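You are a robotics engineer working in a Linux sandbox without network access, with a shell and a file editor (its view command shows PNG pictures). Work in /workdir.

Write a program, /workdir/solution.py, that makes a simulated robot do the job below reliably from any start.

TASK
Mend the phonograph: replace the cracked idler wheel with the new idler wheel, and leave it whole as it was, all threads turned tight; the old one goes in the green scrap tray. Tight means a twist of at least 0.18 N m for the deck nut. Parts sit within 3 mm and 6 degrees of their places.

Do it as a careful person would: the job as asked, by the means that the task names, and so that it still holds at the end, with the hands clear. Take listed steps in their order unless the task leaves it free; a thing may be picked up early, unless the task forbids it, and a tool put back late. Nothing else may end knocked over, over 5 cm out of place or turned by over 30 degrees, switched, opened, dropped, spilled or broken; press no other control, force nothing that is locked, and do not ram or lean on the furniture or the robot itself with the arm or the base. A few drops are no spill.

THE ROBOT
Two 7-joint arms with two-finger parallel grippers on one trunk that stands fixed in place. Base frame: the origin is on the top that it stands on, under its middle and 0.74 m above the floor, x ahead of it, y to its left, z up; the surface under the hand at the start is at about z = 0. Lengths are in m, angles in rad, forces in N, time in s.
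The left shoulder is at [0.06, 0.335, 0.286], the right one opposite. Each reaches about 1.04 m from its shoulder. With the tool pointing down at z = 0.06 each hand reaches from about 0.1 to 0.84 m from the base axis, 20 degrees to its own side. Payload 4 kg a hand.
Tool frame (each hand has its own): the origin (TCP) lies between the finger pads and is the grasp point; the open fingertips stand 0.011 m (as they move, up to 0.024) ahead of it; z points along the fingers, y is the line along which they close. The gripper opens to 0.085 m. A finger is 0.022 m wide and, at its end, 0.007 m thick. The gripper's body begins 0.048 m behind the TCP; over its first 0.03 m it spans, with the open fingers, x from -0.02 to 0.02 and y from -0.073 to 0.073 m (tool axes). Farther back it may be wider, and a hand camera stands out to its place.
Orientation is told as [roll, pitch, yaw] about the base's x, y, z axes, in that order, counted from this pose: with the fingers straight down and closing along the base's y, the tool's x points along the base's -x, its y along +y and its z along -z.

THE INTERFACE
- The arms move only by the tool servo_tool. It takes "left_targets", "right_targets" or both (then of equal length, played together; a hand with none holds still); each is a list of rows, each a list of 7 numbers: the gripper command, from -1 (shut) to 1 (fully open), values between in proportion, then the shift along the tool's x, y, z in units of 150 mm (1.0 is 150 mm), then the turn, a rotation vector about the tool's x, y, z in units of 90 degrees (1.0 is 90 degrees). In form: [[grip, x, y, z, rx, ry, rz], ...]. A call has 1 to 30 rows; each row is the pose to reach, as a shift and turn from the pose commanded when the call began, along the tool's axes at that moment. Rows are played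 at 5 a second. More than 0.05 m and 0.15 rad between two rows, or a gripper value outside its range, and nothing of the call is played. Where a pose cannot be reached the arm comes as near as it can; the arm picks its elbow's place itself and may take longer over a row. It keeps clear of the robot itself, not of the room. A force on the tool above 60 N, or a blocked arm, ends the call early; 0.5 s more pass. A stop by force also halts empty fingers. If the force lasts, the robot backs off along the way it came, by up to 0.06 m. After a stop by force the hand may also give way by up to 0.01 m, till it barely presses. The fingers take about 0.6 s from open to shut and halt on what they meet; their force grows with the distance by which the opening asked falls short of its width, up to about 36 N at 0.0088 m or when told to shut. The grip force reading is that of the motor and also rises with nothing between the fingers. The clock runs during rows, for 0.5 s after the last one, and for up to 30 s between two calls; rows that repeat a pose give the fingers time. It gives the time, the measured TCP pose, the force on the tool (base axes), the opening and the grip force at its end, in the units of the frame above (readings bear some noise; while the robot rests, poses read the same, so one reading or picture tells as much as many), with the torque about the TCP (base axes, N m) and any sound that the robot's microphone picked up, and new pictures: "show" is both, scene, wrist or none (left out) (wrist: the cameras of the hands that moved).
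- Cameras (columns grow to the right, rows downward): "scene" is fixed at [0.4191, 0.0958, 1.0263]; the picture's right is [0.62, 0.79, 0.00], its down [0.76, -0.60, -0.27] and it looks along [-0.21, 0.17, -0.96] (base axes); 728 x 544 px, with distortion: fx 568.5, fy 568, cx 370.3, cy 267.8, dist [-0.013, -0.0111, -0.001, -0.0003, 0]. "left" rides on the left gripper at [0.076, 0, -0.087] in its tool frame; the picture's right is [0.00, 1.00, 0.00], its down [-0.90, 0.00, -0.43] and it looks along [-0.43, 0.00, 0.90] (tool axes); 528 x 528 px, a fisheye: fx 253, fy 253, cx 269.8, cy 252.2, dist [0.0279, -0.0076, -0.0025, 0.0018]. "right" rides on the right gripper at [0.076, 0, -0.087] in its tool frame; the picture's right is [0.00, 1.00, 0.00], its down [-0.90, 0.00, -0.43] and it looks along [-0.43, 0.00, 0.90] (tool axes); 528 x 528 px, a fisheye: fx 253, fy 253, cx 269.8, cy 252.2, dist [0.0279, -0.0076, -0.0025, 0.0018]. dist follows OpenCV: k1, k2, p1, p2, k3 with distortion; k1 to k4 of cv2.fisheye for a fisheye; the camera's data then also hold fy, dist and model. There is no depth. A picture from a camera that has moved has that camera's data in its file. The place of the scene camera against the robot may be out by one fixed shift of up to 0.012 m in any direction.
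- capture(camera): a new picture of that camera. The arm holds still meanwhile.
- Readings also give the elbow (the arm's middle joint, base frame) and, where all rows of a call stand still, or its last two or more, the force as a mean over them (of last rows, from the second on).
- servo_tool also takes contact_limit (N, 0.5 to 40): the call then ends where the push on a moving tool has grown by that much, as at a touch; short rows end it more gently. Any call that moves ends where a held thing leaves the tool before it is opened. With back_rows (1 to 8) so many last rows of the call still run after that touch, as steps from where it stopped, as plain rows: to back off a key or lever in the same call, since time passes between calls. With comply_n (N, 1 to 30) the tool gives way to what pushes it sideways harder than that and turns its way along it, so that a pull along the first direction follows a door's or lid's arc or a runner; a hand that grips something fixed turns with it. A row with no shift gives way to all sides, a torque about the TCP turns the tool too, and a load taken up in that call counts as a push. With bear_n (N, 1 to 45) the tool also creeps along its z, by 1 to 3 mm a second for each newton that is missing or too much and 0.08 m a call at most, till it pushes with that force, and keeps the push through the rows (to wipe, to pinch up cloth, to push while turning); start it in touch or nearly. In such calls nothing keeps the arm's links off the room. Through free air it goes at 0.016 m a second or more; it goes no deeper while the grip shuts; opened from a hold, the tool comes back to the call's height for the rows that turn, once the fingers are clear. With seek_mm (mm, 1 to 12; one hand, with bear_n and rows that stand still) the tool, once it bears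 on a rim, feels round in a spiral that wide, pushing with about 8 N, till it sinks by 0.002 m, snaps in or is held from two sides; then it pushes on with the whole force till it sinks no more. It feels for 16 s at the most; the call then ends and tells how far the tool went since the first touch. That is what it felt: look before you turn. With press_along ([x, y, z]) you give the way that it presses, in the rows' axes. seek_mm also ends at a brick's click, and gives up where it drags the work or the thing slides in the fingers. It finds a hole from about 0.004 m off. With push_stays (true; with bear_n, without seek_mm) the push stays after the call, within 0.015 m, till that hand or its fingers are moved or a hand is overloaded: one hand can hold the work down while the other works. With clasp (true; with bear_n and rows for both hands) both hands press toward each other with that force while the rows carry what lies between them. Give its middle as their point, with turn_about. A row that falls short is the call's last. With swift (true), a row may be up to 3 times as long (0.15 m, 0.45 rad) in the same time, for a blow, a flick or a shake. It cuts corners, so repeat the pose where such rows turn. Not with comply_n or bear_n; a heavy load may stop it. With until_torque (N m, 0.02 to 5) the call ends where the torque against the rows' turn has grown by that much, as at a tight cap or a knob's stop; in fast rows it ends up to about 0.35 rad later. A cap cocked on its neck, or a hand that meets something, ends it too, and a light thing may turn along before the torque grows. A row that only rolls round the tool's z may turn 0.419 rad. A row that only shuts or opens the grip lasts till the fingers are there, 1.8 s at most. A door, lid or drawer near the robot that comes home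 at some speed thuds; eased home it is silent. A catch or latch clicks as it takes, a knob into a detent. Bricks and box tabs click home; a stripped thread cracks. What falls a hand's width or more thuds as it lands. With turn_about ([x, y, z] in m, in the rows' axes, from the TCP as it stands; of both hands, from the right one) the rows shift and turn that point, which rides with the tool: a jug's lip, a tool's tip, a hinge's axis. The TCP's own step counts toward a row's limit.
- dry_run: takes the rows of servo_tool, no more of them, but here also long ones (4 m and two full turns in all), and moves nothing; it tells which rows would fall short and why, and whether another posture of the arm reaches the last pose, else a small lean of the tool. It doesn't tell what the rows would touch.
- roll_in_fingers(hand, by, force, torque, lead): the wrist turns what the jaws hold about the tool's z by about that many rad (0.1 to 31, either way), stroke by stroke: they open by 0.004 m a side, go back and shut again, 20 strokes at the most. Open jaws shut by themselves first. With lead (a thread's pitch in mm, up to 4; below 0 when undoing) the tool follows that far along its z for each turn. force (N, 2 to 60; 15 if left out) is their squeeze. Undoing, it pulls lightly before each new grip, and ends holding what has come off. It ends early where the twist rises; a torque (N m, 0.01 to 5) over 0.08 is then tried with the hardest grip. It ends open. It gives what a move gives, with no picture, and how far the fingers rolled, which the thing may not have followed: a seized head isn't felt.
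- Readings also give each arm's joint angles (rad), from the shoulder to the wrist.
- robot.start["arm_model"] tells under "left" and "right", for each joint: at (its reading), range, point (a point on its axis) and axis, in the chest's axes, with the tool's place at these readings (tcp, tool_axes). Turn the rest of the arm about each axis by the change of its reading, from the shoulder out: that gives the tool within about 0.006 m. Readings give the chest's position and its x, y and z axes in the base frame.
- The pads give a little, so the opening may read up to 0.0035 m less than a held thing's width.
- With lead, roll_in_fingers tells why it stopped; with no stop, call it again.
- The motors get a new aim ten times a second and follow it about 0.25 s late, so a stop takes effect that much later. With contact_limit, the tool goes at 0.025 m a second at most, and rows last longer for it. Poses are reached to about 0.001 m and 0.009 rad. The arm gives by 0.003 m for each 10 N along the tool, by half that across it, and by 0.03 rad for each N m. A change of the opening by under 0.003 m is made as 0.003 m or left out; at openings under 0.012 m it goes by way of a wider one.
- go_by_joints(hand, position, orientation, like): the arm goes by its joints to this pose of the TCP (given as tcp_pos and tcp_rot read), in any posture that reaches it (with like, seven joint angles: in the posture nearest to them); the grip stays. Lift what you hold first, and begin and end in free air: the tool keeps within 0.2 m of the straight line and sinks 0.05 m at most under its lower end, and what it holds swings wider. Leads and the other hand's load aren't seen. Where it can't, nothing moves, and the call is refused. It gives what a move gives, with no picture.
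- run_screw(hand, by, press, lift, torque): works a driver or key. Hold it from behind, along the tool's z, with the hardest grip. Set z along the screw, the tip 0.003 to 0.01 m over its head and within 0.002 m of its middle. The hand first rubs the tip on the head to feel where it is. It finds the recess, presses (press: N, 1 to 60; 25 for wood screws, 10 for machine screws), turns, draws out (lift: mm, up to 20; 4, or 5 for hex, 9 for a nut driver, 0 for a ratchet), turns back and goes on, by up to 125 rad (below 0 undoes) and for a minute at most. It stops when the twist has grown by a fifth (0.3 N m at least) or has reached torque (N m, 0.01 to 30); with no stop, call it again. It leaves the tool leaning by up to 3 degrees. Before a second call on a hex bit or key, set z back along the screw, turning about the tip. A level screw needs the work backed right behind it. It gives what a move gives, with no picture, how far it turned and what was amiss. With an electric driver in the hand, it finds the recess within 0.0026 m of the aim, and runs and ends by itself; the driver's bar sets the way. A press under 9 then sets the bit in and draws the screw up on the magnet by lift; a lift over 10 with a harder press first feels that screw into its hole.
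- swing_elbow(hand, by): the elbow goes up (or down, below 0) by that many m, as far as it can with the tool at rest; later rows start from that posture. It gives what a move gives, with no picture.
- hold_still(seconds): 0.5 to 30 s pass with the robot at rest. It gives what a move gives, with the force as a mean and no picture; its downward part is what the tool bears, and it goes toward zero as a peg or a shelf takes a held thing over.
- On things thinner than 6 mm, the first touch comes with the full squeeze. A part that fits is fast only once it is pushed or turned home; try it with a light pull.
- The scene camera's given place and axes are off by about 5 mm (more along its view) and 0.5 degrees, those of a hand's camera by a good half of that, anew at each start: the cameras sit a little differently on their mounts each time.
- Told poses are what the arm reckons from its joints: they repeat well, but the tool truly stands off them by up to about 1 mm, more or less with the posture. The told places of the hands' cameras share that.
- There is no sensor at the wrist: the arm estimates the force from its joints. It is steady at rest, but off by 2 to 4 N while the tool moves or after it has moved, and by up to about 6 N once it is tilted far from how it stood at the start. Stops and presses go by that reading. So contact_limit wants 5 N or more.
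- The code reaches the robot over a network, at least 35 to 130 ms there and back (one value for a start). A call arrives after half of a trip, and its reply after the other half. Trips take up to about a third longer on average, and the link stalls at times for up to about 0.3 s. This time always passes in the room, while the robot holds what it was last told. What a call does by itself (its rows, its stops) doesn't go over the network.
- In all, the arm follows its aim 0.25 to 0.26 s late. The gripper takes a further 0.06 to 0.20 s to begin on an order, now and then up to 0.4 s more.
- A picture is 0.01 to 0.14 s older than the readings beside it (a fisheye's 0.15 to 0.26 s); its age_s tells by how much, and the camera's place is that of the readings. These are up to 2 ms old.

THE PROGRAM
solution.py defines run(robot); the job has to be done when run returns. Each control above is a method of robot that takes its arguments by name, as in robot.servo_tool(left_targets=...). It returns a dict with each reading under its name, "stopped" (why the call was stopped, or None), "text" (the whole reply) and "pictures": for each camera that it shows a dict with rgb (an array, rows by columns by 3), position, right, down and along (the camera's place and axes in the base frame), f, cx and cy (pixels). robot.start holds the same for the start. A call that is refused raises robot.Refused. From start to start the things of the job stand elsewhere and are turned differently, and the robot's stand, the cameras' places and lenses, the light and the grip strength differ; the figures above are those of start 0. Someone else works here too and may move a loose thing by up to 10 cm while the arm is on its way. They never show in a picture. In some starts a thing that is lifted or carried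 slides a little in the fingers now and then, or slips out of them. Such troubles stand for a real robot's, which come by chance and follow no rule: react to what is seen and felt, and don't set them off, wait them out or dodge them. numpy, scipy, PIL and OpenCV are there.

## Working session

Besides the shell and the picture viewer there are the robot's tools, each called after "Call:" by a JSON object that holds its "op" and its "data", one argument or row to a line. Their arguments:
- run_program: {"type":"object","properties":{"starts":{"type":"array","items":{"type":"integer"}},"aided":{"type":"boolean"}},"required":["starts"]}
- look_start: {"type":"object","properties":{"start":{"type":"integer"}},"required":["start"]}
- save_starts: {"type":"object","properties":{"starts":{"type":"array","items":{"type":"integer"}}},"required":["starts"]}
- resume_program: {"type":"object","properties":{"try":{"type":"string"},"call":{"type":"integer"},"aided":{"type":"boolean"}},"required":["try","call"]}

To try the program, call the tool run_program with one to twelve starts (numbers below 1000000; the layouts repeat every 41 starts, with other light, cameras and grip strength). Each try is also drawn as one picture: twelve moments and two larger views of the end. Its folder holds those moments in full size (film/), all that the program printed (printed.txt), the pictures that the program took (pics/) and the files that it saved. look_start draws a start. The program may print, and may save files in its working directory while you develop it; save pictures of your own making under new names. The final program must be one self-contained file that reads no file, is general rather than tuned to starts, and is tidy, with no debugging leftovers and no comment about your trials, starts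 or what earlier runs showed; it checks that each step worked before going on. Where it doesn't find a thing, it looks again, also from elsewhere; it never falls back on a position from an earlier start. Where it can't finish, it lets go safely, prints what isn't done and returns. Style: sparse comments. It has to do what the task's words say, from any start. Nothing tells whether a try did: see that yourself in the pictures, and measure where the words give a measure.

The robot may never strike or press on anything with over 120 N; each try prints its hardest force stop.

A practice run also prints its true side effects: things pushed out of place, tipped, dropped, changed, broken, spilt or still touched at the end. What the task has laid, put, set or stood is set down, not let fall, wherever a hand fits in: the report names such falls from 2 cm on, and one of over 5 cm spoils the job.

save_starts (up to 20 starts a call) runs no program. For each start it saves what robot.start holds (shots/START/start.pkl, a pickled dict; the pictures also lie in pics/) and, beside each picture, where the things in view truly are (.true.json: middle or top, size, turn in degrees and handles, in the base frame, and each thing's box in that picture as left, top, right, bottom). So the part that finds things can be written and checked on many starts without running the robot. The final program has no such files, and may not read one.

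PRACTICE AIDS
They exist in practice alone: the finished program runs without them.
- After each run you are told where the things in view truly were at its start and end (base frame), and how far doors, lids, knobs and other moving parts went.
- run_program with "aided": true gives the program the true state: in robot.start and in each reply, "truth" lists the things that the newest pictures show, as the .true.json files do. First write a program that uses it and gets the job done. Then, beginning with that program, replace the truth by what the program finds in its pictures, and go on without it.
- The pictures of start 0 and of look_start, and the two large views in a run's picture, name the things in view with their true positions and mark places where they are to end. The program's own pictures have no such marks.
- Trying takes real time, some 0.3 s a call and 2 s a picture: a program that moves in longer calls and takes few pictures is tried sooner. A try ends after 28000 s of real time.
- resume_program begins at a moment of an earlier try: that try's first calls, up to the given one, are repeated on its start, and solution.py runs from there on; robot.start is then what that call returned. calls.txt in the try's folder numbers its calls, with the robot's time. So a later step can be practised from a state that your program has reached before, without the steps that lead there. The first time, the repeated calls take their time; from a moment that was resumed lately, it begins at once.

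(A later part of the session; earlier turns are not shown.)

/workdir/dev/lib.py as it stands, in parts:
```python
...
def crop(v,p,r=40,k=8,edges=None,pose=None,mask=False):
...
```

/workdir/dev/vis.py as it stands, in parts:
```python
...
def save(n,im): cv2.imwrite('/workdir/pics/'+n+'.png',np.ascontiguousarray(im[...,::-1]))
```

View /workdir/pics/t.png

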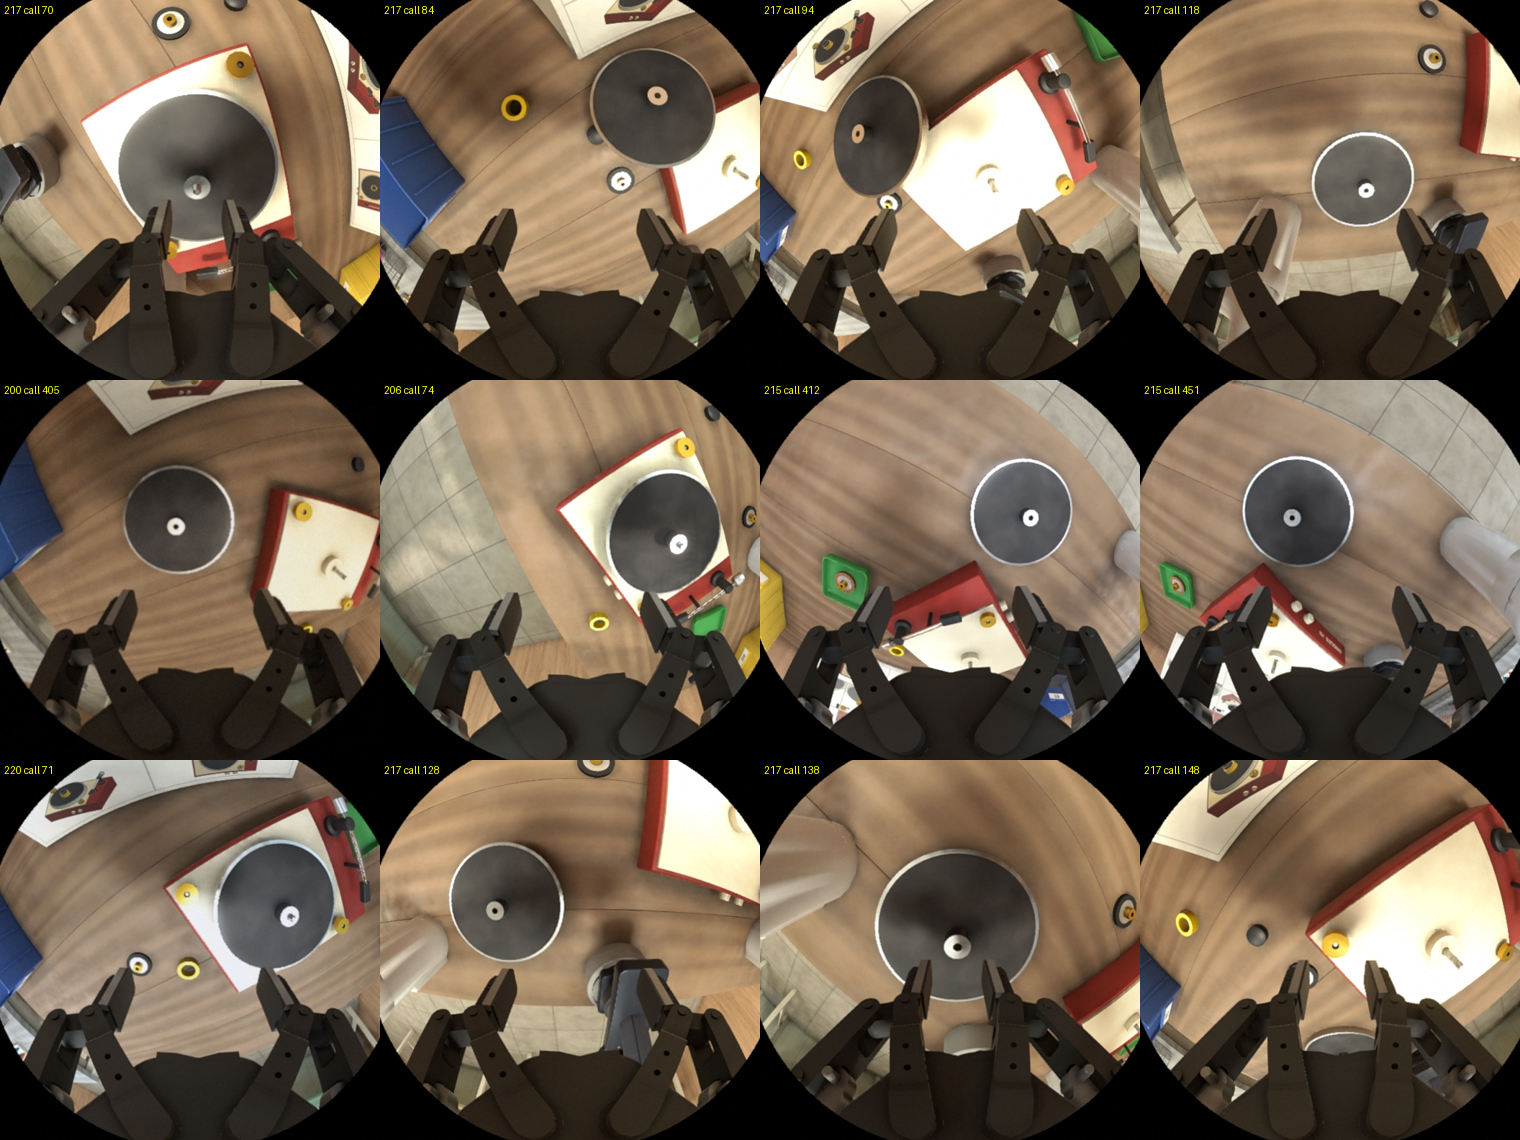

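View /workdir/pics/ends.png

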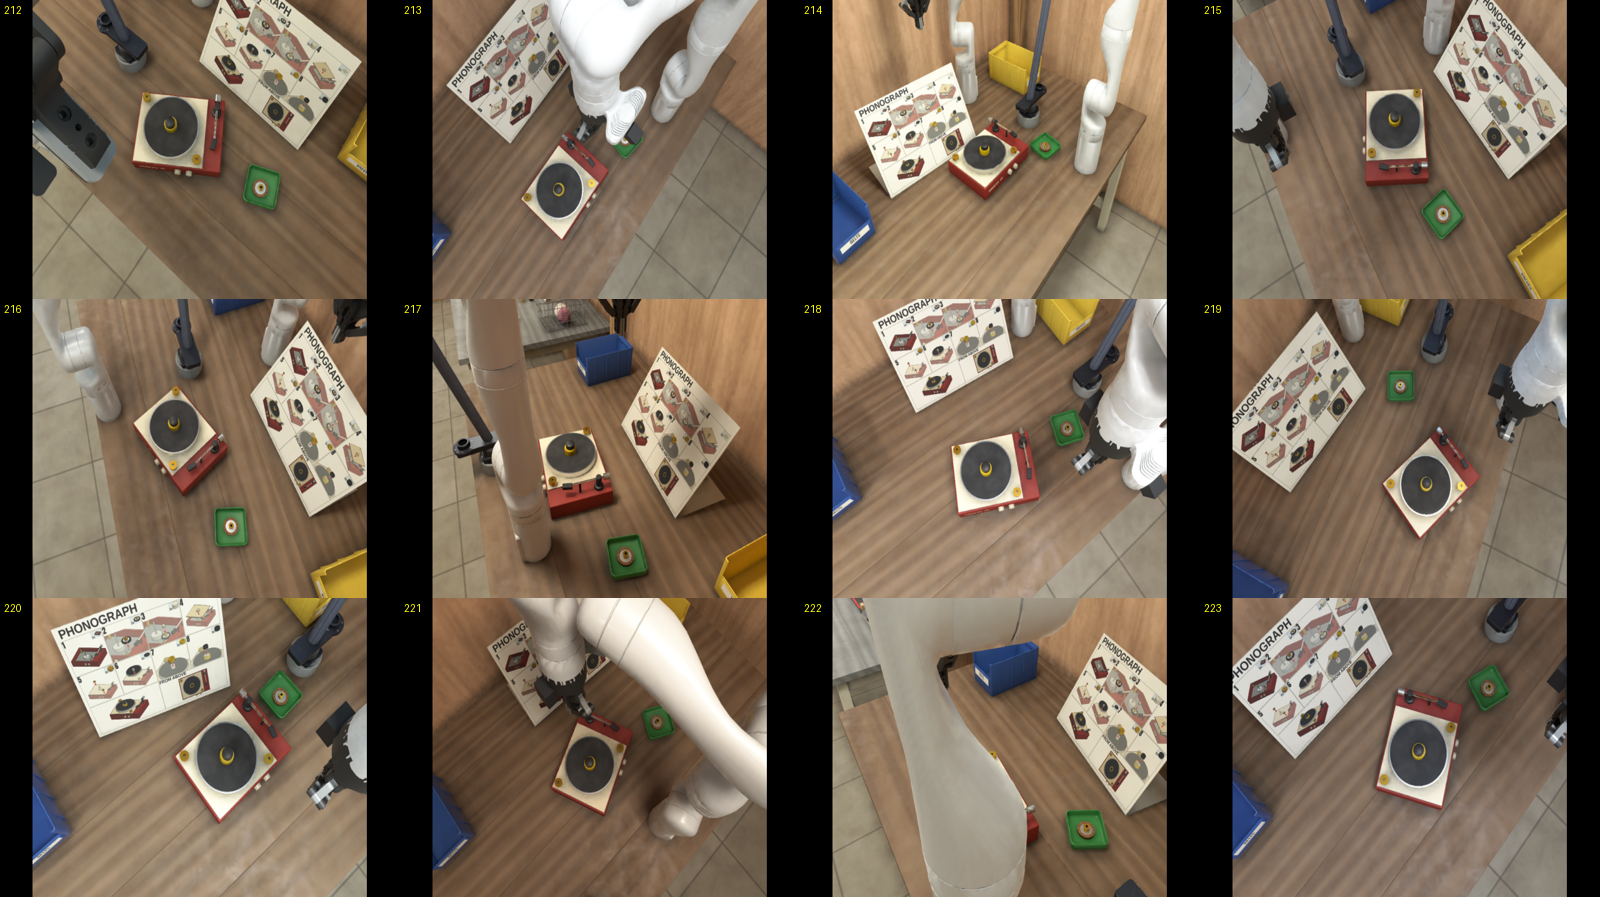

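Call:
{"op": "run_program", "data": {
  "starts": [224,225,226,227,228,229,230,231,232]
}}

```text
start 224: the program ran to its end; ended at 1004 s after 506 calls; force stops 0; side effects: none; picture: runs/034_start224/film.png
truly, at the start (base frame, m): phonograph case middle [0.411, 0.155, 0.053], turned 147.0 degrees; new idler wheel middle [0.637, 0.104, 0.009], turned 49.0 degrees; deck plate middle [0.429, 0.137, 0.064], turned 147.0 degrees; turntable platter middle [0.429, 0.137, 0.079], turned 147.0 degrees; singles adaptor ring middle [0.429, 0.137, 0.086], turned 147.0 degrees; deck nut middle [0.461, 0.026, 0.067], turned 147.0 degrees; deck nut middle [0.397, 0.249, 0.067], turned 147.0 degrees; spindle cap middle [0.429, 0.137, 0.104], turned 147.0 degrees; green scrap tray top [0.151, 0.045, 0.004], turned 36.0 degrees; leaflet middle [0.416, -0.201, 0.133], turned 175.0 degrees
truly, at the end (base frame, m): phonograph case middle [0.41, 0.155, 0.053], turned 147.0 degrees; deck plate middle [0.428, 0.137, 0.064], turned 147.0 degrees; turntable platter middle [0.428, 0.137, 0.079], turned 148.0 degrees; singles adaptor ring middle [0.428, 0.137, 0.086], turned 147.0 degrees; deck nut middle [0.46, 0.025, 0.066], turned -60.0 degrees; deck nut middle [0.396, 0.249, 0.066], turned -107.0 degrees; spindle cap middle [0.428, 0.137, 0.104], turned 147.0 degrees; cracked idler wheel middle [0.152, 0.045, 0.013], turned 126.0 degrees

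start 225: the program ran to its end; ended at 938 s after 439 calls; force stops 0; side effects: none; picture: runs/034_start225/film.png
truly, at the start (base frame, m): phonograph case middle [0.438, 0.091, 0.053], turned -175.0 degrees; new idler wheel middle [0.458, -0.103, 0.009], turned 82.0 degrees; deck plate middle [0.464, 0.088, 0.064], turned -175.0 degrees; turntable platter middle [0.464, 0.088, 0.079], turned -175.0 degrees; singles adaptor ring middle [0.464, 0.088, 0.086], turned -175.0 degrees; deck nut middle [0.557, 0.019, 0.067], turned -175.0 degrees; deck nut middle [0.371, 0.158, 0.067], turned -175.0 degrees; spindle cap middle [0.464, 0.088, 0.104], turned -175.0 degrees; green scrap tray top [0.146, 0.048, 0.004], turned 27.0 degrees; leaflet middle [0.405, -0.288, 0.133], turned 171.0 degrees; scrap tray middle [0.146, 0.048, 0.011], turned -153.0 degrees
truly, at the end (base frame, m): phonograph case middle [0.439, 0.091, 0.053], turned -175.0 degrees; deck plate middle [0.464, 0.089, 0.064], turned -175.0 degrees; turntable platter middle [0.464, 0.088, 0.079], turned -113.0 degrees; singles adaptor ring middle [0.464, 0.088, 0.086], turned -177.0 degrees; deck nut middle [0.557, 0.019, 0.066], turned -20.0 degrees; deck nut middle [0.371, 0.158, 0.066], turned -68.0 degrees; spindle cap middle [0.464, 0.088, 0.104], turned -176.0 degrees; cracked idler wheel middle [0.148, 0.047, 0.013], turned 114.0 degrees; green scrap tray top [0.146, 0.048, 0.004], turned 27.0 degrees

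start 226: the program ran to its end; ended at 1305 s after 560 calls; force stops 0; side effects: none; picture: runs/034_start226/film.png
truly, at the start (base frame, m): phonograph case middle [0.283, -0.278, 0.053], turned 88.0 degrees; new idler wheel middle [0.003, -0.439, 0.009], turned 169.0 degrees; deck plate middle [0.277, -0.302, 0.064], turned 88.0 degrees; turntable platter middle [0.277, -0.302, 0.079], turned 88.0 degrees; singles adaptor ring middle [0.277, -0.302, 0.086], turned 88.0 degrees; deck nut middle [0.197, -0.386, 0.067], turned 88.0 degrees; deck nut middle [0.357, -0.218, 0.067], turned 88.0 degrees; spindle cap middle [0.277, -0.302, 0.104], turned 88.0 degrees; green scrap tray top [0.055, -0.175, 0.004], turned -122.0 degrees
truly, at the end (base frame, m): phonograph case middle [0.282, -0.277, 0.053], turned 88.0 degrees; deck plate middle [0.276, -0.302, 0.064], turned 87.0 degrees; turntable platter middle [0.276, -0.302, 0.079], turned 88.0 degrees; singles adaptor ring middle [0.276, -0.303, 0.086], turned 88.0 degrees; deck nut middle [0.196, -0.386, 0.066], turned -118.0 degrees; deck nut middle [0.357, -0.218, 0.066], turned -120.0 degrees; spindle cap middle [0.276, -0.302, 0.104], turned 88.0 degrees; cracked idler wheel middle [0.056, -0.174, 0.013], turned 0.0 degrees; green scrap tray top [0.056, -0.175, 0.004], turned -122.0 degrees

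start 227: the program ran to its end; ended at 1021 s after 481 calls; force stops 0; side effects: none; picture: runs/034_start227/film.png
truly, at the start (base frame, m): phonograph case middle [0.293, -0.179, 0.053], turned -79.0 degrees; new idler wheel middle [0.266, 0.045, 0.009], turned 132.0 degrees; deck plate middle [0.293, -0.154, 0.064], turned -79.0 degrees; turntable platter middle [0.293, -0.154, 0.079], turned -79.0 degrees; singles adaptor ring middle [0.293, -0.154, 0.086], turned -79.0 degrees; deck nut middle [0.352, -0.053, 0.067], turned -79.0 degrees; deck nut middle [0.235, -0.254, 0.067], turned -79.0 degrees; spindle cap middle [0.293, -0.154, 0.104], turned -79.0 degrees; green scrap tray top [0.304, -0.429, 0.004], turned 95.0 degrees; leaflet middle [0.599, -0.333, 0.133], turned -84.0 degrees; scrap tray middle [0.304, -0.429, 0.011], turned -85.0 degrees; parts bin middle [0.53, 0.29, 0.063], turned -90.0 degrees
truly, at the end (base frame, m): phonograph case middle [0.293, -0.179, 0.053], turned -79.0 degrees; deck plate middle [0.292, -0.152, 0.064], turned -79.0 degrees; turntable platter middle [0.292, -0.153, 0.079], turned -79.0 degrees; singles adaptor ring middle [0.292, -0.153, 0.086], turned -78.0 degrees; deck nut middle [0.351, -0.053, 0.067], turned 61.0 degrees; deck nut middle [0.234, -0.254, 0.066], turned 90.0 degrees; spindle cap middle [0.293, -0.153, 0.104], turned -78.0 degrees; cracked idler wheel middle [0.304, -0.429, 0.013], turned -158.0 degrees; green scrap tray top [0.304, -0.429, 0.004], turned 95.0 degrees
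Trying again: the rear nut is gone from its place.

start 228: the program ran to its end; ended at 918 s after 441 calls; force stops 0; side effects: none; picture: runs/034_start228/film.png
truly, at the start (base frame, m): phonograph case middle [0.435, -0.069, 0.053], turned -172.0 degrees; new idler wheel middle [0.672, 0.037, 0.009], turned -110.0 degrees; deck plate middle [0.461, -0.071, 0.064], turned -172.0 degrees; turntable platter middle [0.461, -0.071, 0.079], turned -172.0 degrees; singles adaptor ring middle [0.461, -0.071, 0.086], turned -172.0 degrees; deck nut middle [0.557, -0.135, 0.067], turned -172.0 degrees; deck nut middle [0.364, -0.006, 0.067], turned -172.0 degrees; spindle cap middle [0.461, -0.071, 0.104], turned -172.0 degrees; green scrap tray top [0.377, 0.18, 0.004], turned 109.0 degrees; leaflet middle [0.388, -0.349, 0.133], turned 177.0 degrees; scrap tray middle [0.377, 0.18, 0.011], turned -71.0 degrees
truly, at the end (base frame, m): phonograph case middle [0.435, -0.07, 0.053], turned -173.0 degrees; new idler wheel middle [0.408, -0.078, 0.034], turned -118.0 degrees; deck plate middle [0.461, -0.072, 0.064], turned -173.0 degrees; turntable platter middle [0.46, -0.071, 0.079], turned -172.0 degrees; singles adaptor ring middle [0.46, -0.07, 0.086], turned -170.0 degrees; idler keeper cap middle [0.408, -0.078, 0.049], turned -173.0 degrees; deck nut middle [0.557, -0.137, 0.067], turned -30.0 degrees; deck nut middle [0.364, -0.007, 0.066], turned -38.0 degrees; spindle cap middle [0.461, -0.072, 0.104], turned -173.0 degrees; cracked idler wheel middle [0.377, 0.183, 0.013], turned -149.0 degrees; green scrap tray top [0.377, 0.18, 0.004], turned 109.0 degrees; leaflet middle [0.388, -0.349, 0.133], turned 177.0 degrees

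start 229: the program ran to its end; ended at 909 s after 468 calls; force stops 0; side effects: none; picture: runs/034_start229/film.png
truly, at the start (base frame, m): phonograph case middle [0.457, -0.081, 0.053], turned 173.0 degrees; new idler wheel middle [0.614, 0.118, 0.009], turned -154.0 degrees; deck plate middle [0.481, -0.089, 0.064], turned 173.0 degrees; turntable platter middle [0.481, -0.089, 0.079], turned 173.0 degrees; singles adaptor ring middle [0.481, -0.089, 0.086], turned 173.0 degrees; deck nut middle [0.558, -0.176, 0.067], turned 173.0 degrees; deck nut middle [0.404, -0.002, 0.067], turned 173.0 degrees; spindle cap middle [0.481, -0.089, 0.104], turned 173.0 degrees; green scrap tray top [0.405, 0.139, 0.004], turned 62.0 degrees; leaflet middle [0.439, -0.333, 0.133], turned -176.0 degrees; scrap tray middle [0.405, 0.139, 0.011], turned -118.0 degrees
truly, at the end (base frame, m): phonograph case middle [0.456, -0.082, 0.053], turned 173.0 degrees; new idler wheel middle [0.428, -0.083, 0.034], turned -176.0 degrees; deck plate middle [0.481, -0.09, 0.064], turned 173.0 degrees; turntable platter middle [0.481, -0.089, 0.079], turned 173.0 degrees; singles adaptor ring middle [0.481, -0.089, 0.086], turned 173.0 degrees; idler keeper cap middle [0.428, -0.083, 0.049], turned 178.0 degrees; deck nut middle [0.558, -0.177, 0.066], turned -35.0 degrees; deck nut middle [0.404, -0.003, 0.067], turned -39.0 degrees; spindle cap middle [0.481, -0.09, 0.104], turned 173.0 degrees; cracked idler wheel middle [0.405, 0.139, 0.013], turned -169.0 degrees; green scrap tray top [0.405, 0.139, 0.004], turned 62.0 degrees; leaflet middle [0.439, -0.333, 0.133], turned -176.0 degrees

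start 230: the program ran to its end; ended at 899 s after 458 calls; force stops 0; side effects: none; picture: runs/034_start230/film.png
truly, at the start (base frame, m): phonograph case middle [0.341, -0.04, 0.053], turned -178.0 degrees; new idler wheel middle [0.583, -0.022, 0.009], turned 51.0 degrees; deck plate middle [0.366, -0.044, 0.064], turned -178.0 degrees; turntable platter middle [0.366, -0.044, 0.079], turned -178.0 degrees; singles adaptor ring middle [0.366, -0.044, 0.086], turned -178.0 degrees; deck nut middle [0.456, -0.118, 0.067], turned -178.0 degrees; deck nut middle [0.277, 0.03, 0.067], turned -178.0 degrees; spindle cap middle [0.366, -0.044, 0.104], turned -178.0 degrees; green scrap tray top [0.116, 0.133, 0.004], turned -1.0 degrees; leaflet middle [0.404, -0.321, 0.133], turned 178.0 degrees
truly, at the end (base frame, m): phonograph case middle [0.341, -0.041, 0.053], turned -178.0 degrees; new idler wheel middle [0.313, -0.047, 0.034], turned 53.0 degrees; deck plate middle [0.366, -0.044, 0.064], turned -178.0 degrees; turntable platter middle [0.366, -0.045, 0.079], turned -178.0 degrees; singles adaptor ring middle [0.366, -0.045, 0.086], turned -177.0 degrees; deck nut middle [0.455, -0.119, 0.066], turned -23.0 degrees; deck nut middle [0.277, 0.03, 0.066], turned -25.0 degrees; spindle cap middle [0.366, -0.045, 0.104], turned -178.0 degrees; cracked idler wheel middle [0.116, 0.138, 0.013], turned -137.0 degrees; green scrap tray top [0.116, 0.134, 0.004], turned -1.0 degrees; leaflet middle [0.404, -0.321, 0.133], turned 178.0 degrees

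start 231: the program ran to its end; ended at 897 s after 476 calls; force stops 0; side effects: none; picture: runs/034_start231/film.png
truly, at the start (base frame, m): phonograph case middle [0.213, -0.039, 0.053], turned -4.0 degrees; new idler wheel middle [0.014, -0.154, 0.009], turned 127.0 degrees; deck plate middle [0.189, -0.032, 0.064], turned -4.0 degrees; turntable platter middle [0.189, -0.032, 0.079], turned -4.0 degrees; singles adaptor ring middle [0.189, -0.032, 0.086], turned -4.0 degrees; deck nut middle [0.108, 0.052, 0.067], turned -4.0 degrees; deck nut middle [0.27, -0.115, 0.067], turned -4.0 degrees; spindle cap middle [0.189, -0.032, 0.104], turned -4.0 degrees; green scrap tray top [0.489, -0.022, 0.004], turned -174.0 degrees; leaflet middle [0.345, 0.205, 0.133], turned 3.0 degrees; scrap tray middle [0.489, -0.022, 0.011], turned 6.0 degrees; parts bin middle [0.75, 0.23, 0.063], turned 0.0 degrees
truly, at the end (base frame, m): phonograph case middle [0.215, -0.037, 0.053], turned -5.0 degrees; deck plate middle [0.19, -0.029, 0.064], turned -5.0 degrees; turntable platter middle [0.19, -0.03, 0.079], turned -5.0 degrees; singles adaptor ring middle [0.19, -0.03, 0.086], turned -5.0 degrees; deck nut middle [0.111, 0.055, 0.067], turned 128.0 degrees; deck nut middle [0.27, -0.114, 0.066], turned 154.0 degrees; spindle cap middle [0.19, -0.03, 0.104], turned -5.0 degrees; cracked idler wheel middle [0.492, -0.023, 0.013], turned -7.0 degrees; green scrap tray top [0.489, -0.022, 0.004], turned -174.0 degrees; leaflet middle [0.345, 0.205, 0.133], turned 3.0 degrees

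start 232: the program ran to its end; ended at 985 s after 488 calls; force stops 0; side effects: none; picture: runs/034_start232/film.png
truly, at the start (base frame, m): phonograph case middle [0.277, -0.133, 0.053], turned -96.0 degrees; new idler wheel middle [0.009, -0.211, 0.009], turned 2.0 degrees; deck plate middle [0.285, -0.109, 0.064], turned -96.0 degrees; turntable platter middle [0.285, -0.109, 0.079], turned -96.0 degrees; singles adaptor ring middle [0.285, -0.109, 0.086], turned -96.0 degrees; deck nut middle [0.37, -0.03, 0.067], turned -96.0 degrees; deck nut middle [0.199, -0.187, 0.067], turned -96.0 degrees; spindle cap middle [0.285, -0.109, 0.104], turned -96.0 degrees; green scrap tray top [0.27, -0.431, 0.004], turned 112.0 degrees; parts bin middle [0.53, -0.75, 0.063], turned -90.0 degrees; leaflet middle [0.537, -0.309, 0.133], turned -94.0 degrees; scrap tray middle [0.27, -0.431, 0.011], turned -68.0 degrees
truly, at the end (base frame, m): phonograph case middle [0.277, -0.133, 0.053], turned -96.0 degrees; deck plate middle [0.285, -0.109, 0.064], turned -96.0 degrees; turntable platter middle [0.285, -0.108, 0.079], turned -96.0 degrees; singles adaptor ring middle [0.284, -0.108, 0.086], turned -92.0 degrees; deck nut middle [0.37, -0.03, 0.067], turned 80.0 degrees; deck nut middle [0.199, -0.187, 0.066], turned 50.0 degrees; spindle cap middle [0.285, -0.109, 0.104], turned -95.0 degrees; cracked idler wheel middle [0.27, -0.429, 0.013], turned 170.0 degrees; green scrap tray top [0.27, -0.431, 0.004], turned 112.0 degrees
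```

Call:
{"op": "run_program", "data": {
  "starts": [233,234,235,236,237,238,239,240]
}}

```text
start 233: the program ran to its end; ended at 933 s after 466 calls; force stops 0; side effects: none; picture: runs/035_start233/film.png
truly, at the start (base frame, m): phonograph case middle [0.441, 0.076, 0.053], turned 158.0 degrees; new idler wheel middle [0.714, 0.198, 0.009], turned -67.0 degrees; deck plate middle [0.462, 0.062, 0.064], turned 158.0 degrees; turntable platter middle [0.462, 0.062, 0.079], turned 158.0 degrees; singles adaptor ring middle [0.462, 0.062, 0.086], turned 158.0 degrees; deck nut middle [0.514, -0.042, 0.067], turned 158.0 degrees; deck nut middle [0.411, 0.166, 0.067], turned 158.0 degrees; spindle cap middle [0.462, 0.062, 0.104], turned 158.0 degrees; green scrap tray top [0.175, 0.033, 0.004], turned 4.0 degrees; leaflet middle [0.378, -0.246, 0.133], turned 173.0 degrees; scrap tray middle [0.175, 0.033, 0.011], turned -176.0 degrees
truly, at the end (base frame, m): phonograph case middle [0.443, 0.077, 0.053], turned 158.0 degrees; deck plate middle [0.465, 0.063, 0.064], turned 159.0 degrees; turntable platter middle [0.465, 0.063, 0.079], turned 158.0 degrees; singles adaptor ring middle [0.464, 0.063, 0.086], turned 159.0 degrees; deck nut middle [0.517, -0.04, 0.066], turned 1.0 degrees; deck nut middle [0.412, 0.167, 0.066], turned -42.0 degrees; spindle cap middle [0.464, 0.064, 0.104], turned 158.0 degrees; cracked idler wheel middle [0.174, 0.032, 0.013], turned 125.0 degrees; green scrap tray top [0.175, 0.033, 0.004], turned 4.0 degrees
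Trying again: the rear nut is gone from its place.

start 234: the program ran to its end; ended at 1023 s after 505 calls; force stops 0; side effects: none; picture: runs/035_start234/film.png
truly, at the start (base frame, m): phonograph case middle [0.293, 0.302, 0.053], turned -96.0 degrees; new idler wheel middle [0.194, 0.559, 0.009], turned -80.0 degrees; deck plate middle [0.301, 0.326, 0.064], turned -96.0 degrees; turntable platter middle [0.301, 0.326, 0.079], turned -96.0 degrees; singles adaptor ring middle [0.301, 0.326, 0.086], turned -96.0 degrees; deck nut middle [0.387, 0.404, 0.067], turned -96.0 degrees; deck nut middle [0.215, 0.248, 0.067], turned -96.0 degrees; spindle cap middle [0.301, 0.326, 0.104], turned -96.0 degrees; green scrap tray top [0.181, 0.04, 0.004], turned 124.0 degrees; leaflet middle [0.563, 0.138, 0.133], turned -99.0 degrees; scrap tray middle [0.181, 0.04, 0.011], turned -56.0 degrees
truly, at the end (base frame, m): phonograph case middle [0.293, 0.301, 0.053], turned -96.0 degrees; deck plate middle [0.3, 0.326, 0.064], turned -96.0 degrees; turntable platter middle [0.301, 0.326, 0.079], turned -95.0 degrees; singles adaptor ring middle [0.301, 0.326, 0.086], turned -94.0 degrees; deck nut middle [0.386, 0.404, 0.067], turned 53.0 degrees; deck nut middle [0.215, 0.247, 0.066], turned 160.0 degrees; spindle cap middle [0.301, 0.326, 0.104], turned -97.0 degrees; cracked idler wheel middle [0.185, 0.042, 0.013], turned -88.0 degrees; green scrap tray top [0.181, 0.041, 0.004], turned 124.0 degrees; leaflet middle [0.563, 0.138, 0.133], turned -99.0 degrees

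start 235: the program ran to its end; ended at 914 s after 453 calls; force stops 0; side effects: none; picture: runs/035_start235/film.png
truly, at the start (base frame, m): phonograph case middle [0.437, 0.152, 0.053], turned -157.0 degrees; new idler wheel middle [0.653, 0.183, 0.009], turned 82.0 degrees; deck plate middle [0.462, 0.157, 0.064], turned -157.0 degrees; turntable platter middle [0.462, 0.157, 0.079], turned -157.0 degrees; singles adaptor ring middle [0.462, 0.157, 0.086], turned -157.0 degrees; deck nut middle [0.572, 0.121, 0.067], turned -157.0 degrees; deck nut middle [0.352, 0.194, 0.067], turned -157.0 degrees; spindle cap middle [0.462, 0.157, 0.104], turned -157.0 degrees; green scrap tray top [0.137, 0.034, 0.004], turned -11.0 degrees; leaflet middle [0.507, -0.279, 0.133], turned -180.0 degrees
truly, at the end (base frame, m): phonograph case middle [0.437, 0.153, 0.053], turned -157.0 degrees; deck plate middle [0.463, 0.158, 0.064], turned -157.0 degrees; turntable platter middle [0.462, 0.158, 0.079], turned -157.0 degrees; singles adaptor ring middle [0.461, 0.159, 0.086], turned -179.0 degrees; deck nut middle [0.572, 0.121, 0.066], turned -3.0 degrees; deck nut middle [0.352, 0.195, 0.066], turned 11.0 degrees; spindle cap middle [0.462, 0.158, 0.104], turned -152.0 degrees; cracked idler wheel middle [0.142, 0.035, 0.013], turned -164.0 degrees; green scrap tray top [0.137, 0.034, 0.004], turned -11.0 degrees
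Trying again: the platter is no longer in the hand.

start 236: the program ran to its end; ended at 1115 s after 548 calls; force stops 0; side effects: none; picture: runs/035_start236/film.png
truly, at the start (base frame, m): phonograph case middle [0.474, 0.037, 0.053], turned 157.0 degrees; new idler wheel middle [0.715, -0.098, 0.009], turned -75.0 degrees; deck plate middle [0.495, 0.023, 0.064], turned 157.0 degrees; turntable platter middle [0.495, 0.023, 0.079], turned 157.0 degrees; singles adaptor ring middle [0.495, 0.023, 0.086], turned 157.0 degrees; deck nut middle [0.544, -0.083, 0.067], turned 157.0 degrees; deck nut middle [0.445, 0.128, 0.067], turned 157.0 degrees; spindle cap middle [0.495, 0.023, 0.104], turned 157.0 degrees; green scrap tray top [0.129, 0.064, 0.004], turned 30.0 degrees; leaflet middle [0.481, -0.35, 0.133], turned 168.0 degrees; scrap tray middle [0.129, 0.064, 0.011], turned -150.0 degrees
truly, at the end (base frame, m): phonograph case middle [0.473, 0.036, 0.053], turned 157.0 degrees; deck plate middle [0.494, 0.022, 0.064], turned 156.0 degrees; turntable platter middle [0.494, 0.022, 0.079], turned 157.0 degrees; singles adaptor ring middle [0.494, 0.021, 0.086], turned 157.0 degrees; deck nut middle [0.543, -0.083, 0.067], turned 109.0 degrees; deck nut middle [0.444, 0.127, 0.066], turned -47.0 degrees; spindle cap middle [0.494, 0.022, 0.104], turned 158.0 degrees; cracked idler wheel middle [0.134, 0.061, 0.013], turned 88.0 degrees; green scrap tray top [0.129, 0.064, 0.004], turned 30.0 degrees
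Trying again: the rear nut is no longer in the hand.

start 237: the program ran to its end; ended at 951 s after 458 calls; force stops 0; side effects: none; picture: runs/035_start237/film.png
truly, at the start (base frame, m): phonograph case middle [0.424, 0.009, 0.053], turned 140.0 degrees; new idler wheel middle [0.678, 0.167, 0.009], turned 120.0 degrees; deck plate middle [0.439, -0.011, 0.064], turned 140.0 degrees; turntable platter middle [0.439, -0.011, 0.079], turned 140.0 degrees; singles adaptor ring middle [0.439, -0.011, 0.086], turned 140.0 degrees; deck nut middle [0.456, -0.126, 0.067], turned 140.0 degrees; deck nut middle [0.423, 0.104, 0.067], turned 140.0 degrees; spindle cap middle [0.439, -0.011, 0.104], turned 140.0 degrees; green scrap tray top [0.147, 0.036, 0.004], turned -6.0 degrees; leaflet middle [0.512, -0.3, 0.133], turned -177.0 degrees; scrap tray middle [0.147, 0.036, 0.011], turned 174.0 degrees
truly, at the end (base frame, m): phonograph case middle [0.423, 0.008, 0.053], turned 139.0 degrees; new idler wheel middle [0.399, 0.023, 0.034], turned 79.0 degrees; deck plate middle [0.439, -0.011, 0.064], turned 140.0 degrees; turntable platter middle [0.439, -0.011, 0.079], turned 139.0 degrees; singles adaptor ring middle [0.439, -0.011, 0.086], turned 139.0 degrees; idler keeper cap middle [0.399, 0.023, 0.049], turned 140.0 degrees; deck nut middle [0.455, -0.127, 0.067], turned -66.0 degrees; deck nut middle [0.423, 0.103, 0.067], turned -45.0 degrees; spindle cap middle [0.439, -0.012, 0.104], turned 140.0 degrees; cracked idler wheel middle [0.143, 0.037, 0.013], turned -152.0 degrees; green scrap tray top [0.147, 0.036, 0.004], turned -6.0 degrees; leaflet middle [0.512, -0.3, 0.133], turned -177.0 degrees

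start 238: the program ran to its end; ended at 1267 s after 615 calls; force stops 0; side effects: none; picture: runs/035_start238/film.png
truly, at the start (base frame, m): phonograph case middle [0.426, 0.069, 0.053], turned -147.0 degrees; new idler wheel middle [0.535, -0.143, 0.009], turned 72.0 degrees; deck plate middle [0.45, 0.079, 0.064], turned -147.0 degrees; turntable platter middle [0.45, 0.079, 0.079], turned -147.0 degrees; singles adaptor ring middle [0.45, 0.079, 0.086], turned -147.0 degrees; deck nut middle [0.565, 0.062, 0.067], turned -147.0 degrees; deck nut middle [0.335, 0.095, 0.067], turned -147.0 degrees; spindle cap middle [0.45, 0.079, 0.104], turned -147.0 degrees; green scrap tray top [0.151, 0.026, 0.004], turned -11.0 degrees; leaflet middle [0.427, -0.338, 0.133], turned 175.0 degrees; scrap tray middle [0.151, 0.026, 0.011], turned 169.0 degrees
truly, at the end (base frame, m): phonograph case middle [0.426, 0.07, 0.053], turned -147.0 degrees; deck plate middle [0.449, 0.079, 0.064], turned -147.0 degrees; turntable platter middle [0.45, 0.079, 0.079], turned -147.0 degrees; singles adaptor ring middle [0.449, 0.079, 0.086], turned -147.0 degrees; deck nut middle [0.564, 0.062, 0.066], turned -84.0 degrees; deck nut middle [0.334, 0.096, 0.066], turned -9.0 degrees; spindle cap middle [0.449, 0.079, 0.104], turned -139.0 degrees; cracked idler wheel middle [0.15, 0.026, 0.013], turned 179.0 degrees; green scrap tray top [0.151, 0.026, 0.004], turned -11.0 degrees
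Trying again: the rear nut is no longer in the hand.
Trying again: the new wheel is no longer in the hand.
Trying again: the deck plate is no longer in the hand.
Trying again: the spindle cap is not where it was.
Trying again: the spindle cap is not where it was.

start 239: the program ran to its end; ended at 1327 s after 723 calls; force stops 0; side effects: none; picture: runs/035_start239/film.png
truly, at the start (base frame, m): phonograph case middle [0.269, 0.296, 0.053], turned -107.0 degrees; new idler wheel middle [0.019, 0.499, 0.009], turned 179.0 degrees; deck plate middle [0.281, 0.319, 0.064], turned -107.0 degrees; turntable platter middle [0.281, 0.319, 0.079], turned -107.0 degrees; singles adaptor ring middle [0.281, 0.319, 0.086], turned -107.0 degrees; deck nut middle [0.38, 0.38, 0.067], turned -107.0 degrees; deck nut middle [0.182, 0.258, 0.067], turned -107.0 degrees; spindle cap middle [0.281, 0.319, 0.104], turned -107.0 degrees; green scrap tray top [0.049, 0.206, 0.004], turned 89.0 degrees; leaflet middle [0.544, 0.27, 0.133], turned -94.0 degrees; parts bin middle [0.48, 0.84, 0.063], turned -90.0 degrees; parts bin middle [0.48, -0.2, 0.063], turned -90.0 degrees
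truly, at the end (base frame, m): phonograph case middle [0.269, 0.296, 0.053], turned -107.0 degrees; deck plate middle [0.28, 0.319, 0.064], turned -107.0 degrees; turntable platter middle [0.28, 0.318, 0.079], turned -107.0 degrees; singles adaptor ring middle [0.28, 0.318, 0.086], turned -106.0 degrees; deck nut middle [0.38, 0.38, 0.066], turned 44.0 degrees; deck nut middle [0.182, 0.258, 0.066], turned 48.0 degrees; spindle cap middle [0.281, 0.319, 0.104], turned -107.0 degrees; cracked idler wheel middle [0.048, 0.209, 0.013], turned 53.0 degrees; green scrap tray top [0.049, 0.206, 0.004], turned 89.0 degrees; leaflet middle [0.544, 0.27, 0.133], turned -94.0 degrees
Trying again: the new wheel is no longer in the hand.

start 240: the program ran to its end; ended at 916 s after 438 calls; force stops 0; side effects: none; picture: runs/035_start240/film.png
truly, at the start (base frame, m): phonograph case middle [0.349, 0.125, 0.053], turned -171.0 degrees; new idler wheel middle [0.633, 0.184, 0.009], turned -148.0 degrees; deck plate middle [0.374, 0.124, 0.064], turned -171.0 degrees; turntable platter middle [0.374, 0.124, 0.079], turned -171.0 degrees; singles adaptor ring middle [0.374, 0.124, 0.086], turned -171.0 degrees; deck nut middle [0.473, 0.062, 0.067], turned -171.0 degrees; deck nut middle [0.276, 0.187, 0.067], turned -171.0 degrees; spindle cap middle [0.374, 0.124, 0.104], turned -171.0 degrees; green scrap tray top [0.105, 0.169, 0.004], turned 17.0 degrees; leaflet middle [0.419, -0.197, 0.133], turned -166.0 degrees
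truly, at the end (base frame, m): phonograph case middle [0.349, 0.126, 0.053], turned -171.0 degrees; deck plate middle [0.374, 0.125, 0.064], turned -171.0 degrees; turntable platter middle [0.375, 0.125, 0.079], turned -171.0 degrees; singles adaptor ring middle [0.375, 0.126, 0.086], turned -171.0 degrees; deck nut middle [0.472, 0.062, 0.067], turned -25.0 degrees; deck nut middle [0.277, 0.187, 0.067], turned -38.0 degrees; spindle cap middle [0.375, 0.125, 0.104], turned -171.0 degrees; cracked idler wheel middle [0.103, 0.168, 0.013], turned -155.0 degrees; green scrap tray top [0.105, 0.169, 0.004], turned 17.0 degrees
```

```bash
cd /workdir; cmp solution.py runs/035_start240/solution.py && cmp solution.py dev/final_v2.py && echo "final file is the tried one"; grep -nE "open\(|pickle|truth|DBG|imwrite|time\.sleep" solution.py; echo "-- messages"; grep -H "" runs/03[2-5]_*/printed.txt | sed -E 's#runs/[0-9]+_start##; s#/printed.txt##; s/Trying again://'
python - <<'E'
import glob,numpy as np
from PIL import Image,ImageDraw
ims=[]
for d in sorted(glob.glob('runs/03[2-5]_start*')):
    rows=[l.split() for l in open(d+'/calls.txt')]; caps=[int(r[0]) for r in rows if 'capture' in r[-1]]
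    f=[p for p in sorted(glob.glob(d+'/pics/*.png')) if '/000_' not in p]
    longs=[i for i in range(len(caps)-1) if caps[i+1]-caps[i]>36]
    k=longs[-2]-4
    im=Image.open(f[k]).convert('RGB').crop((104,90,424,400)).resize((220,213)); ImageDraw.Draw(im).text((3,3),d[-3:],fill=(0,0,255)); ims.append(np.array(im))
ims+=[0*ims[0]]*(-len(ims)%7)
Image.fromarray(np.vstack([np.hstack(ims[i:i+7]) for i in range(0,len(ims),7)])).save('pics/t.png')
ims=[]
for d in sorted(glob.glob('runs/03[45]_start*')):
    im=Image.open(sorted(glob.glob(d+'/film/*.png'))[-1]).convert('RGB').resize((266,199)); ImageDraw.Draw(im).text((3,3),d[-3:],fill=(255,255,0)); ims.append(np.array(im))
ims+=[0*ims[0]]*(-len(ims)%6)
Image.fromarray(np.vstack([np.hstack(ims[i:i+6]) for i in range(0,len(ims),6)])).save('pics/ends.png')
E
```

```text
final file is the tried one
-- messages
200: the platter is no longer in the hand.
204: the new wheel is not where it was.
204: the adaptor ring is not where it was.
206: the platter is no longer in the hand.
209: the platter is not where it was.
215: the platter is no longer in the hand.
215: the platter is no longer in the hand.
217: the platter does not stand on the table.
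220: the platter is no longer in the hand.
221: the new wheel is no longer in the hand.
221: the rear nut is gone from its place.
222: the new wheel is not where it was.
223: the keeper cap is not where it was.
227: the rear nut is gone from its place.
233: the rear nut is gone from its place.
235: the platter is no longer in the hand.
236: the rear nut is no longer in the hand.
238: the rear nut is no longer in the hand.
238: the new wheel is no longer in the hand.
238: the deck plate is no longer in the hand.
238: the spindle cap is not where it was.
238: the spindle cap is not where it was.
239: the new wheel is no longer in the hand.
```

View /workdir/pics/t.png

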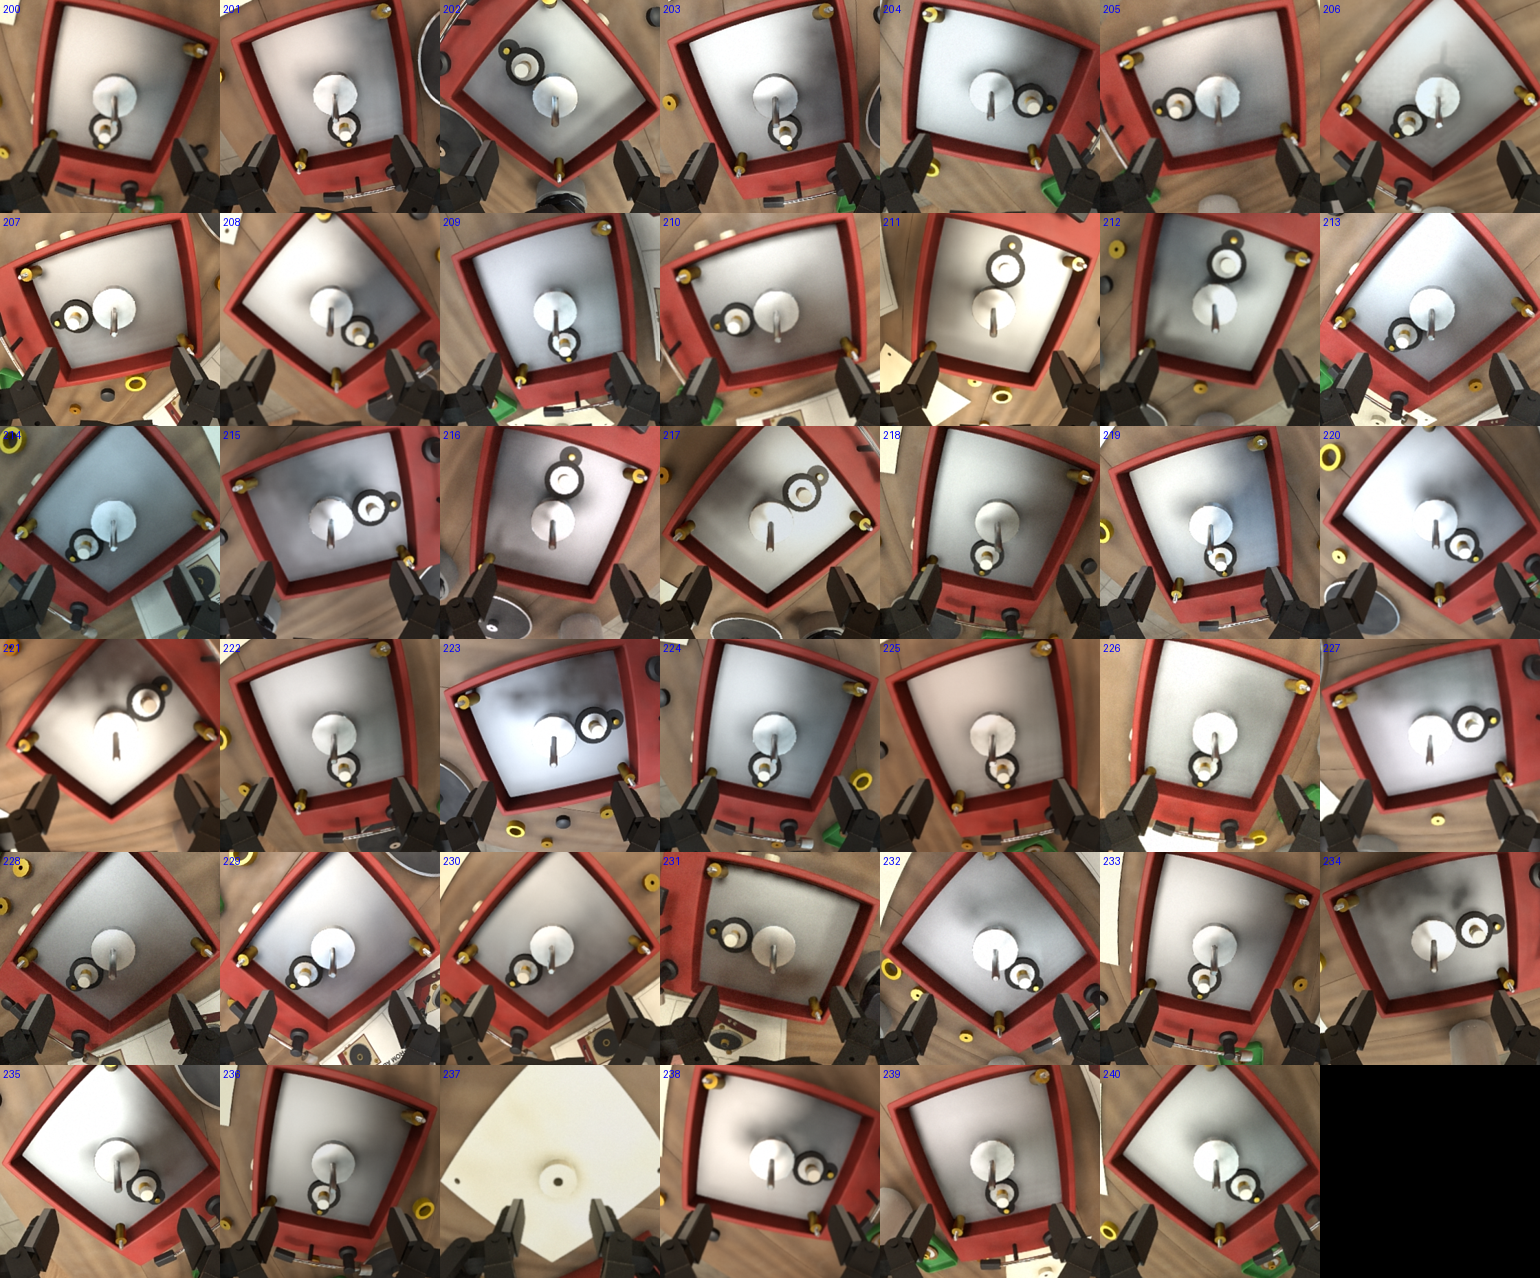

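View /workdir/pics/ends.png

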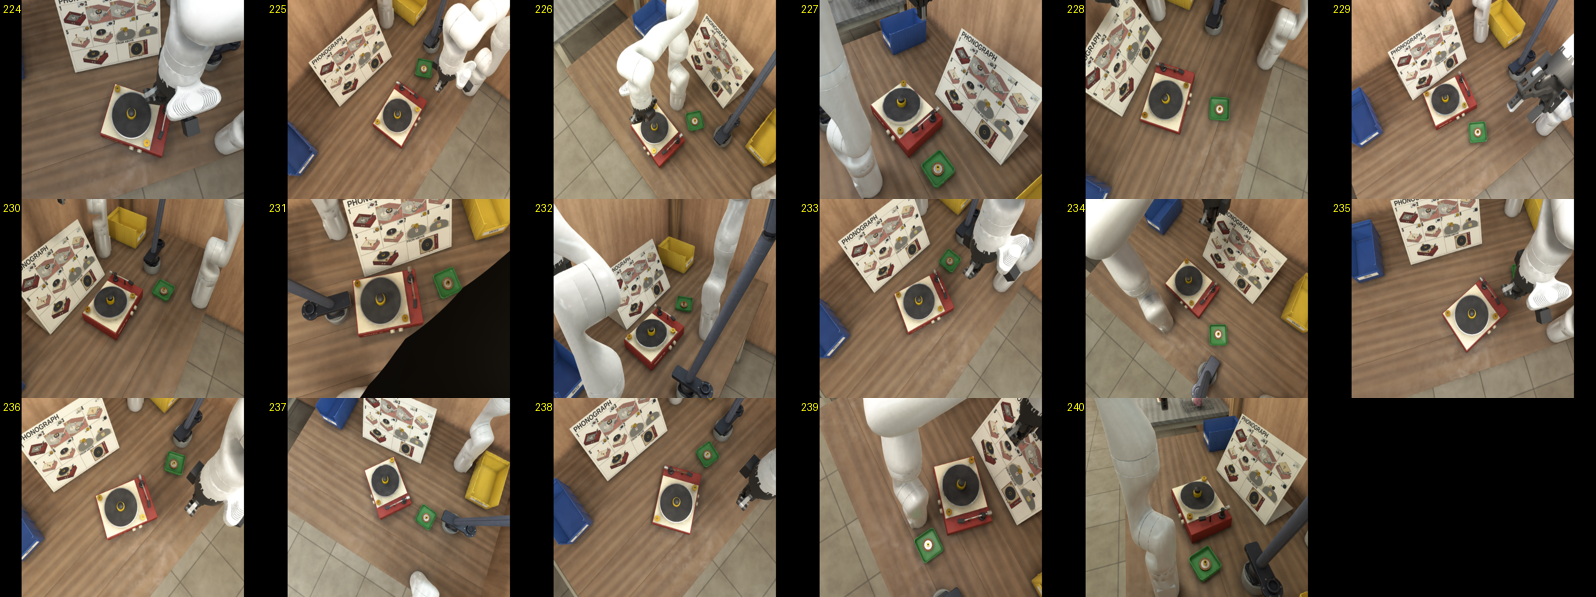

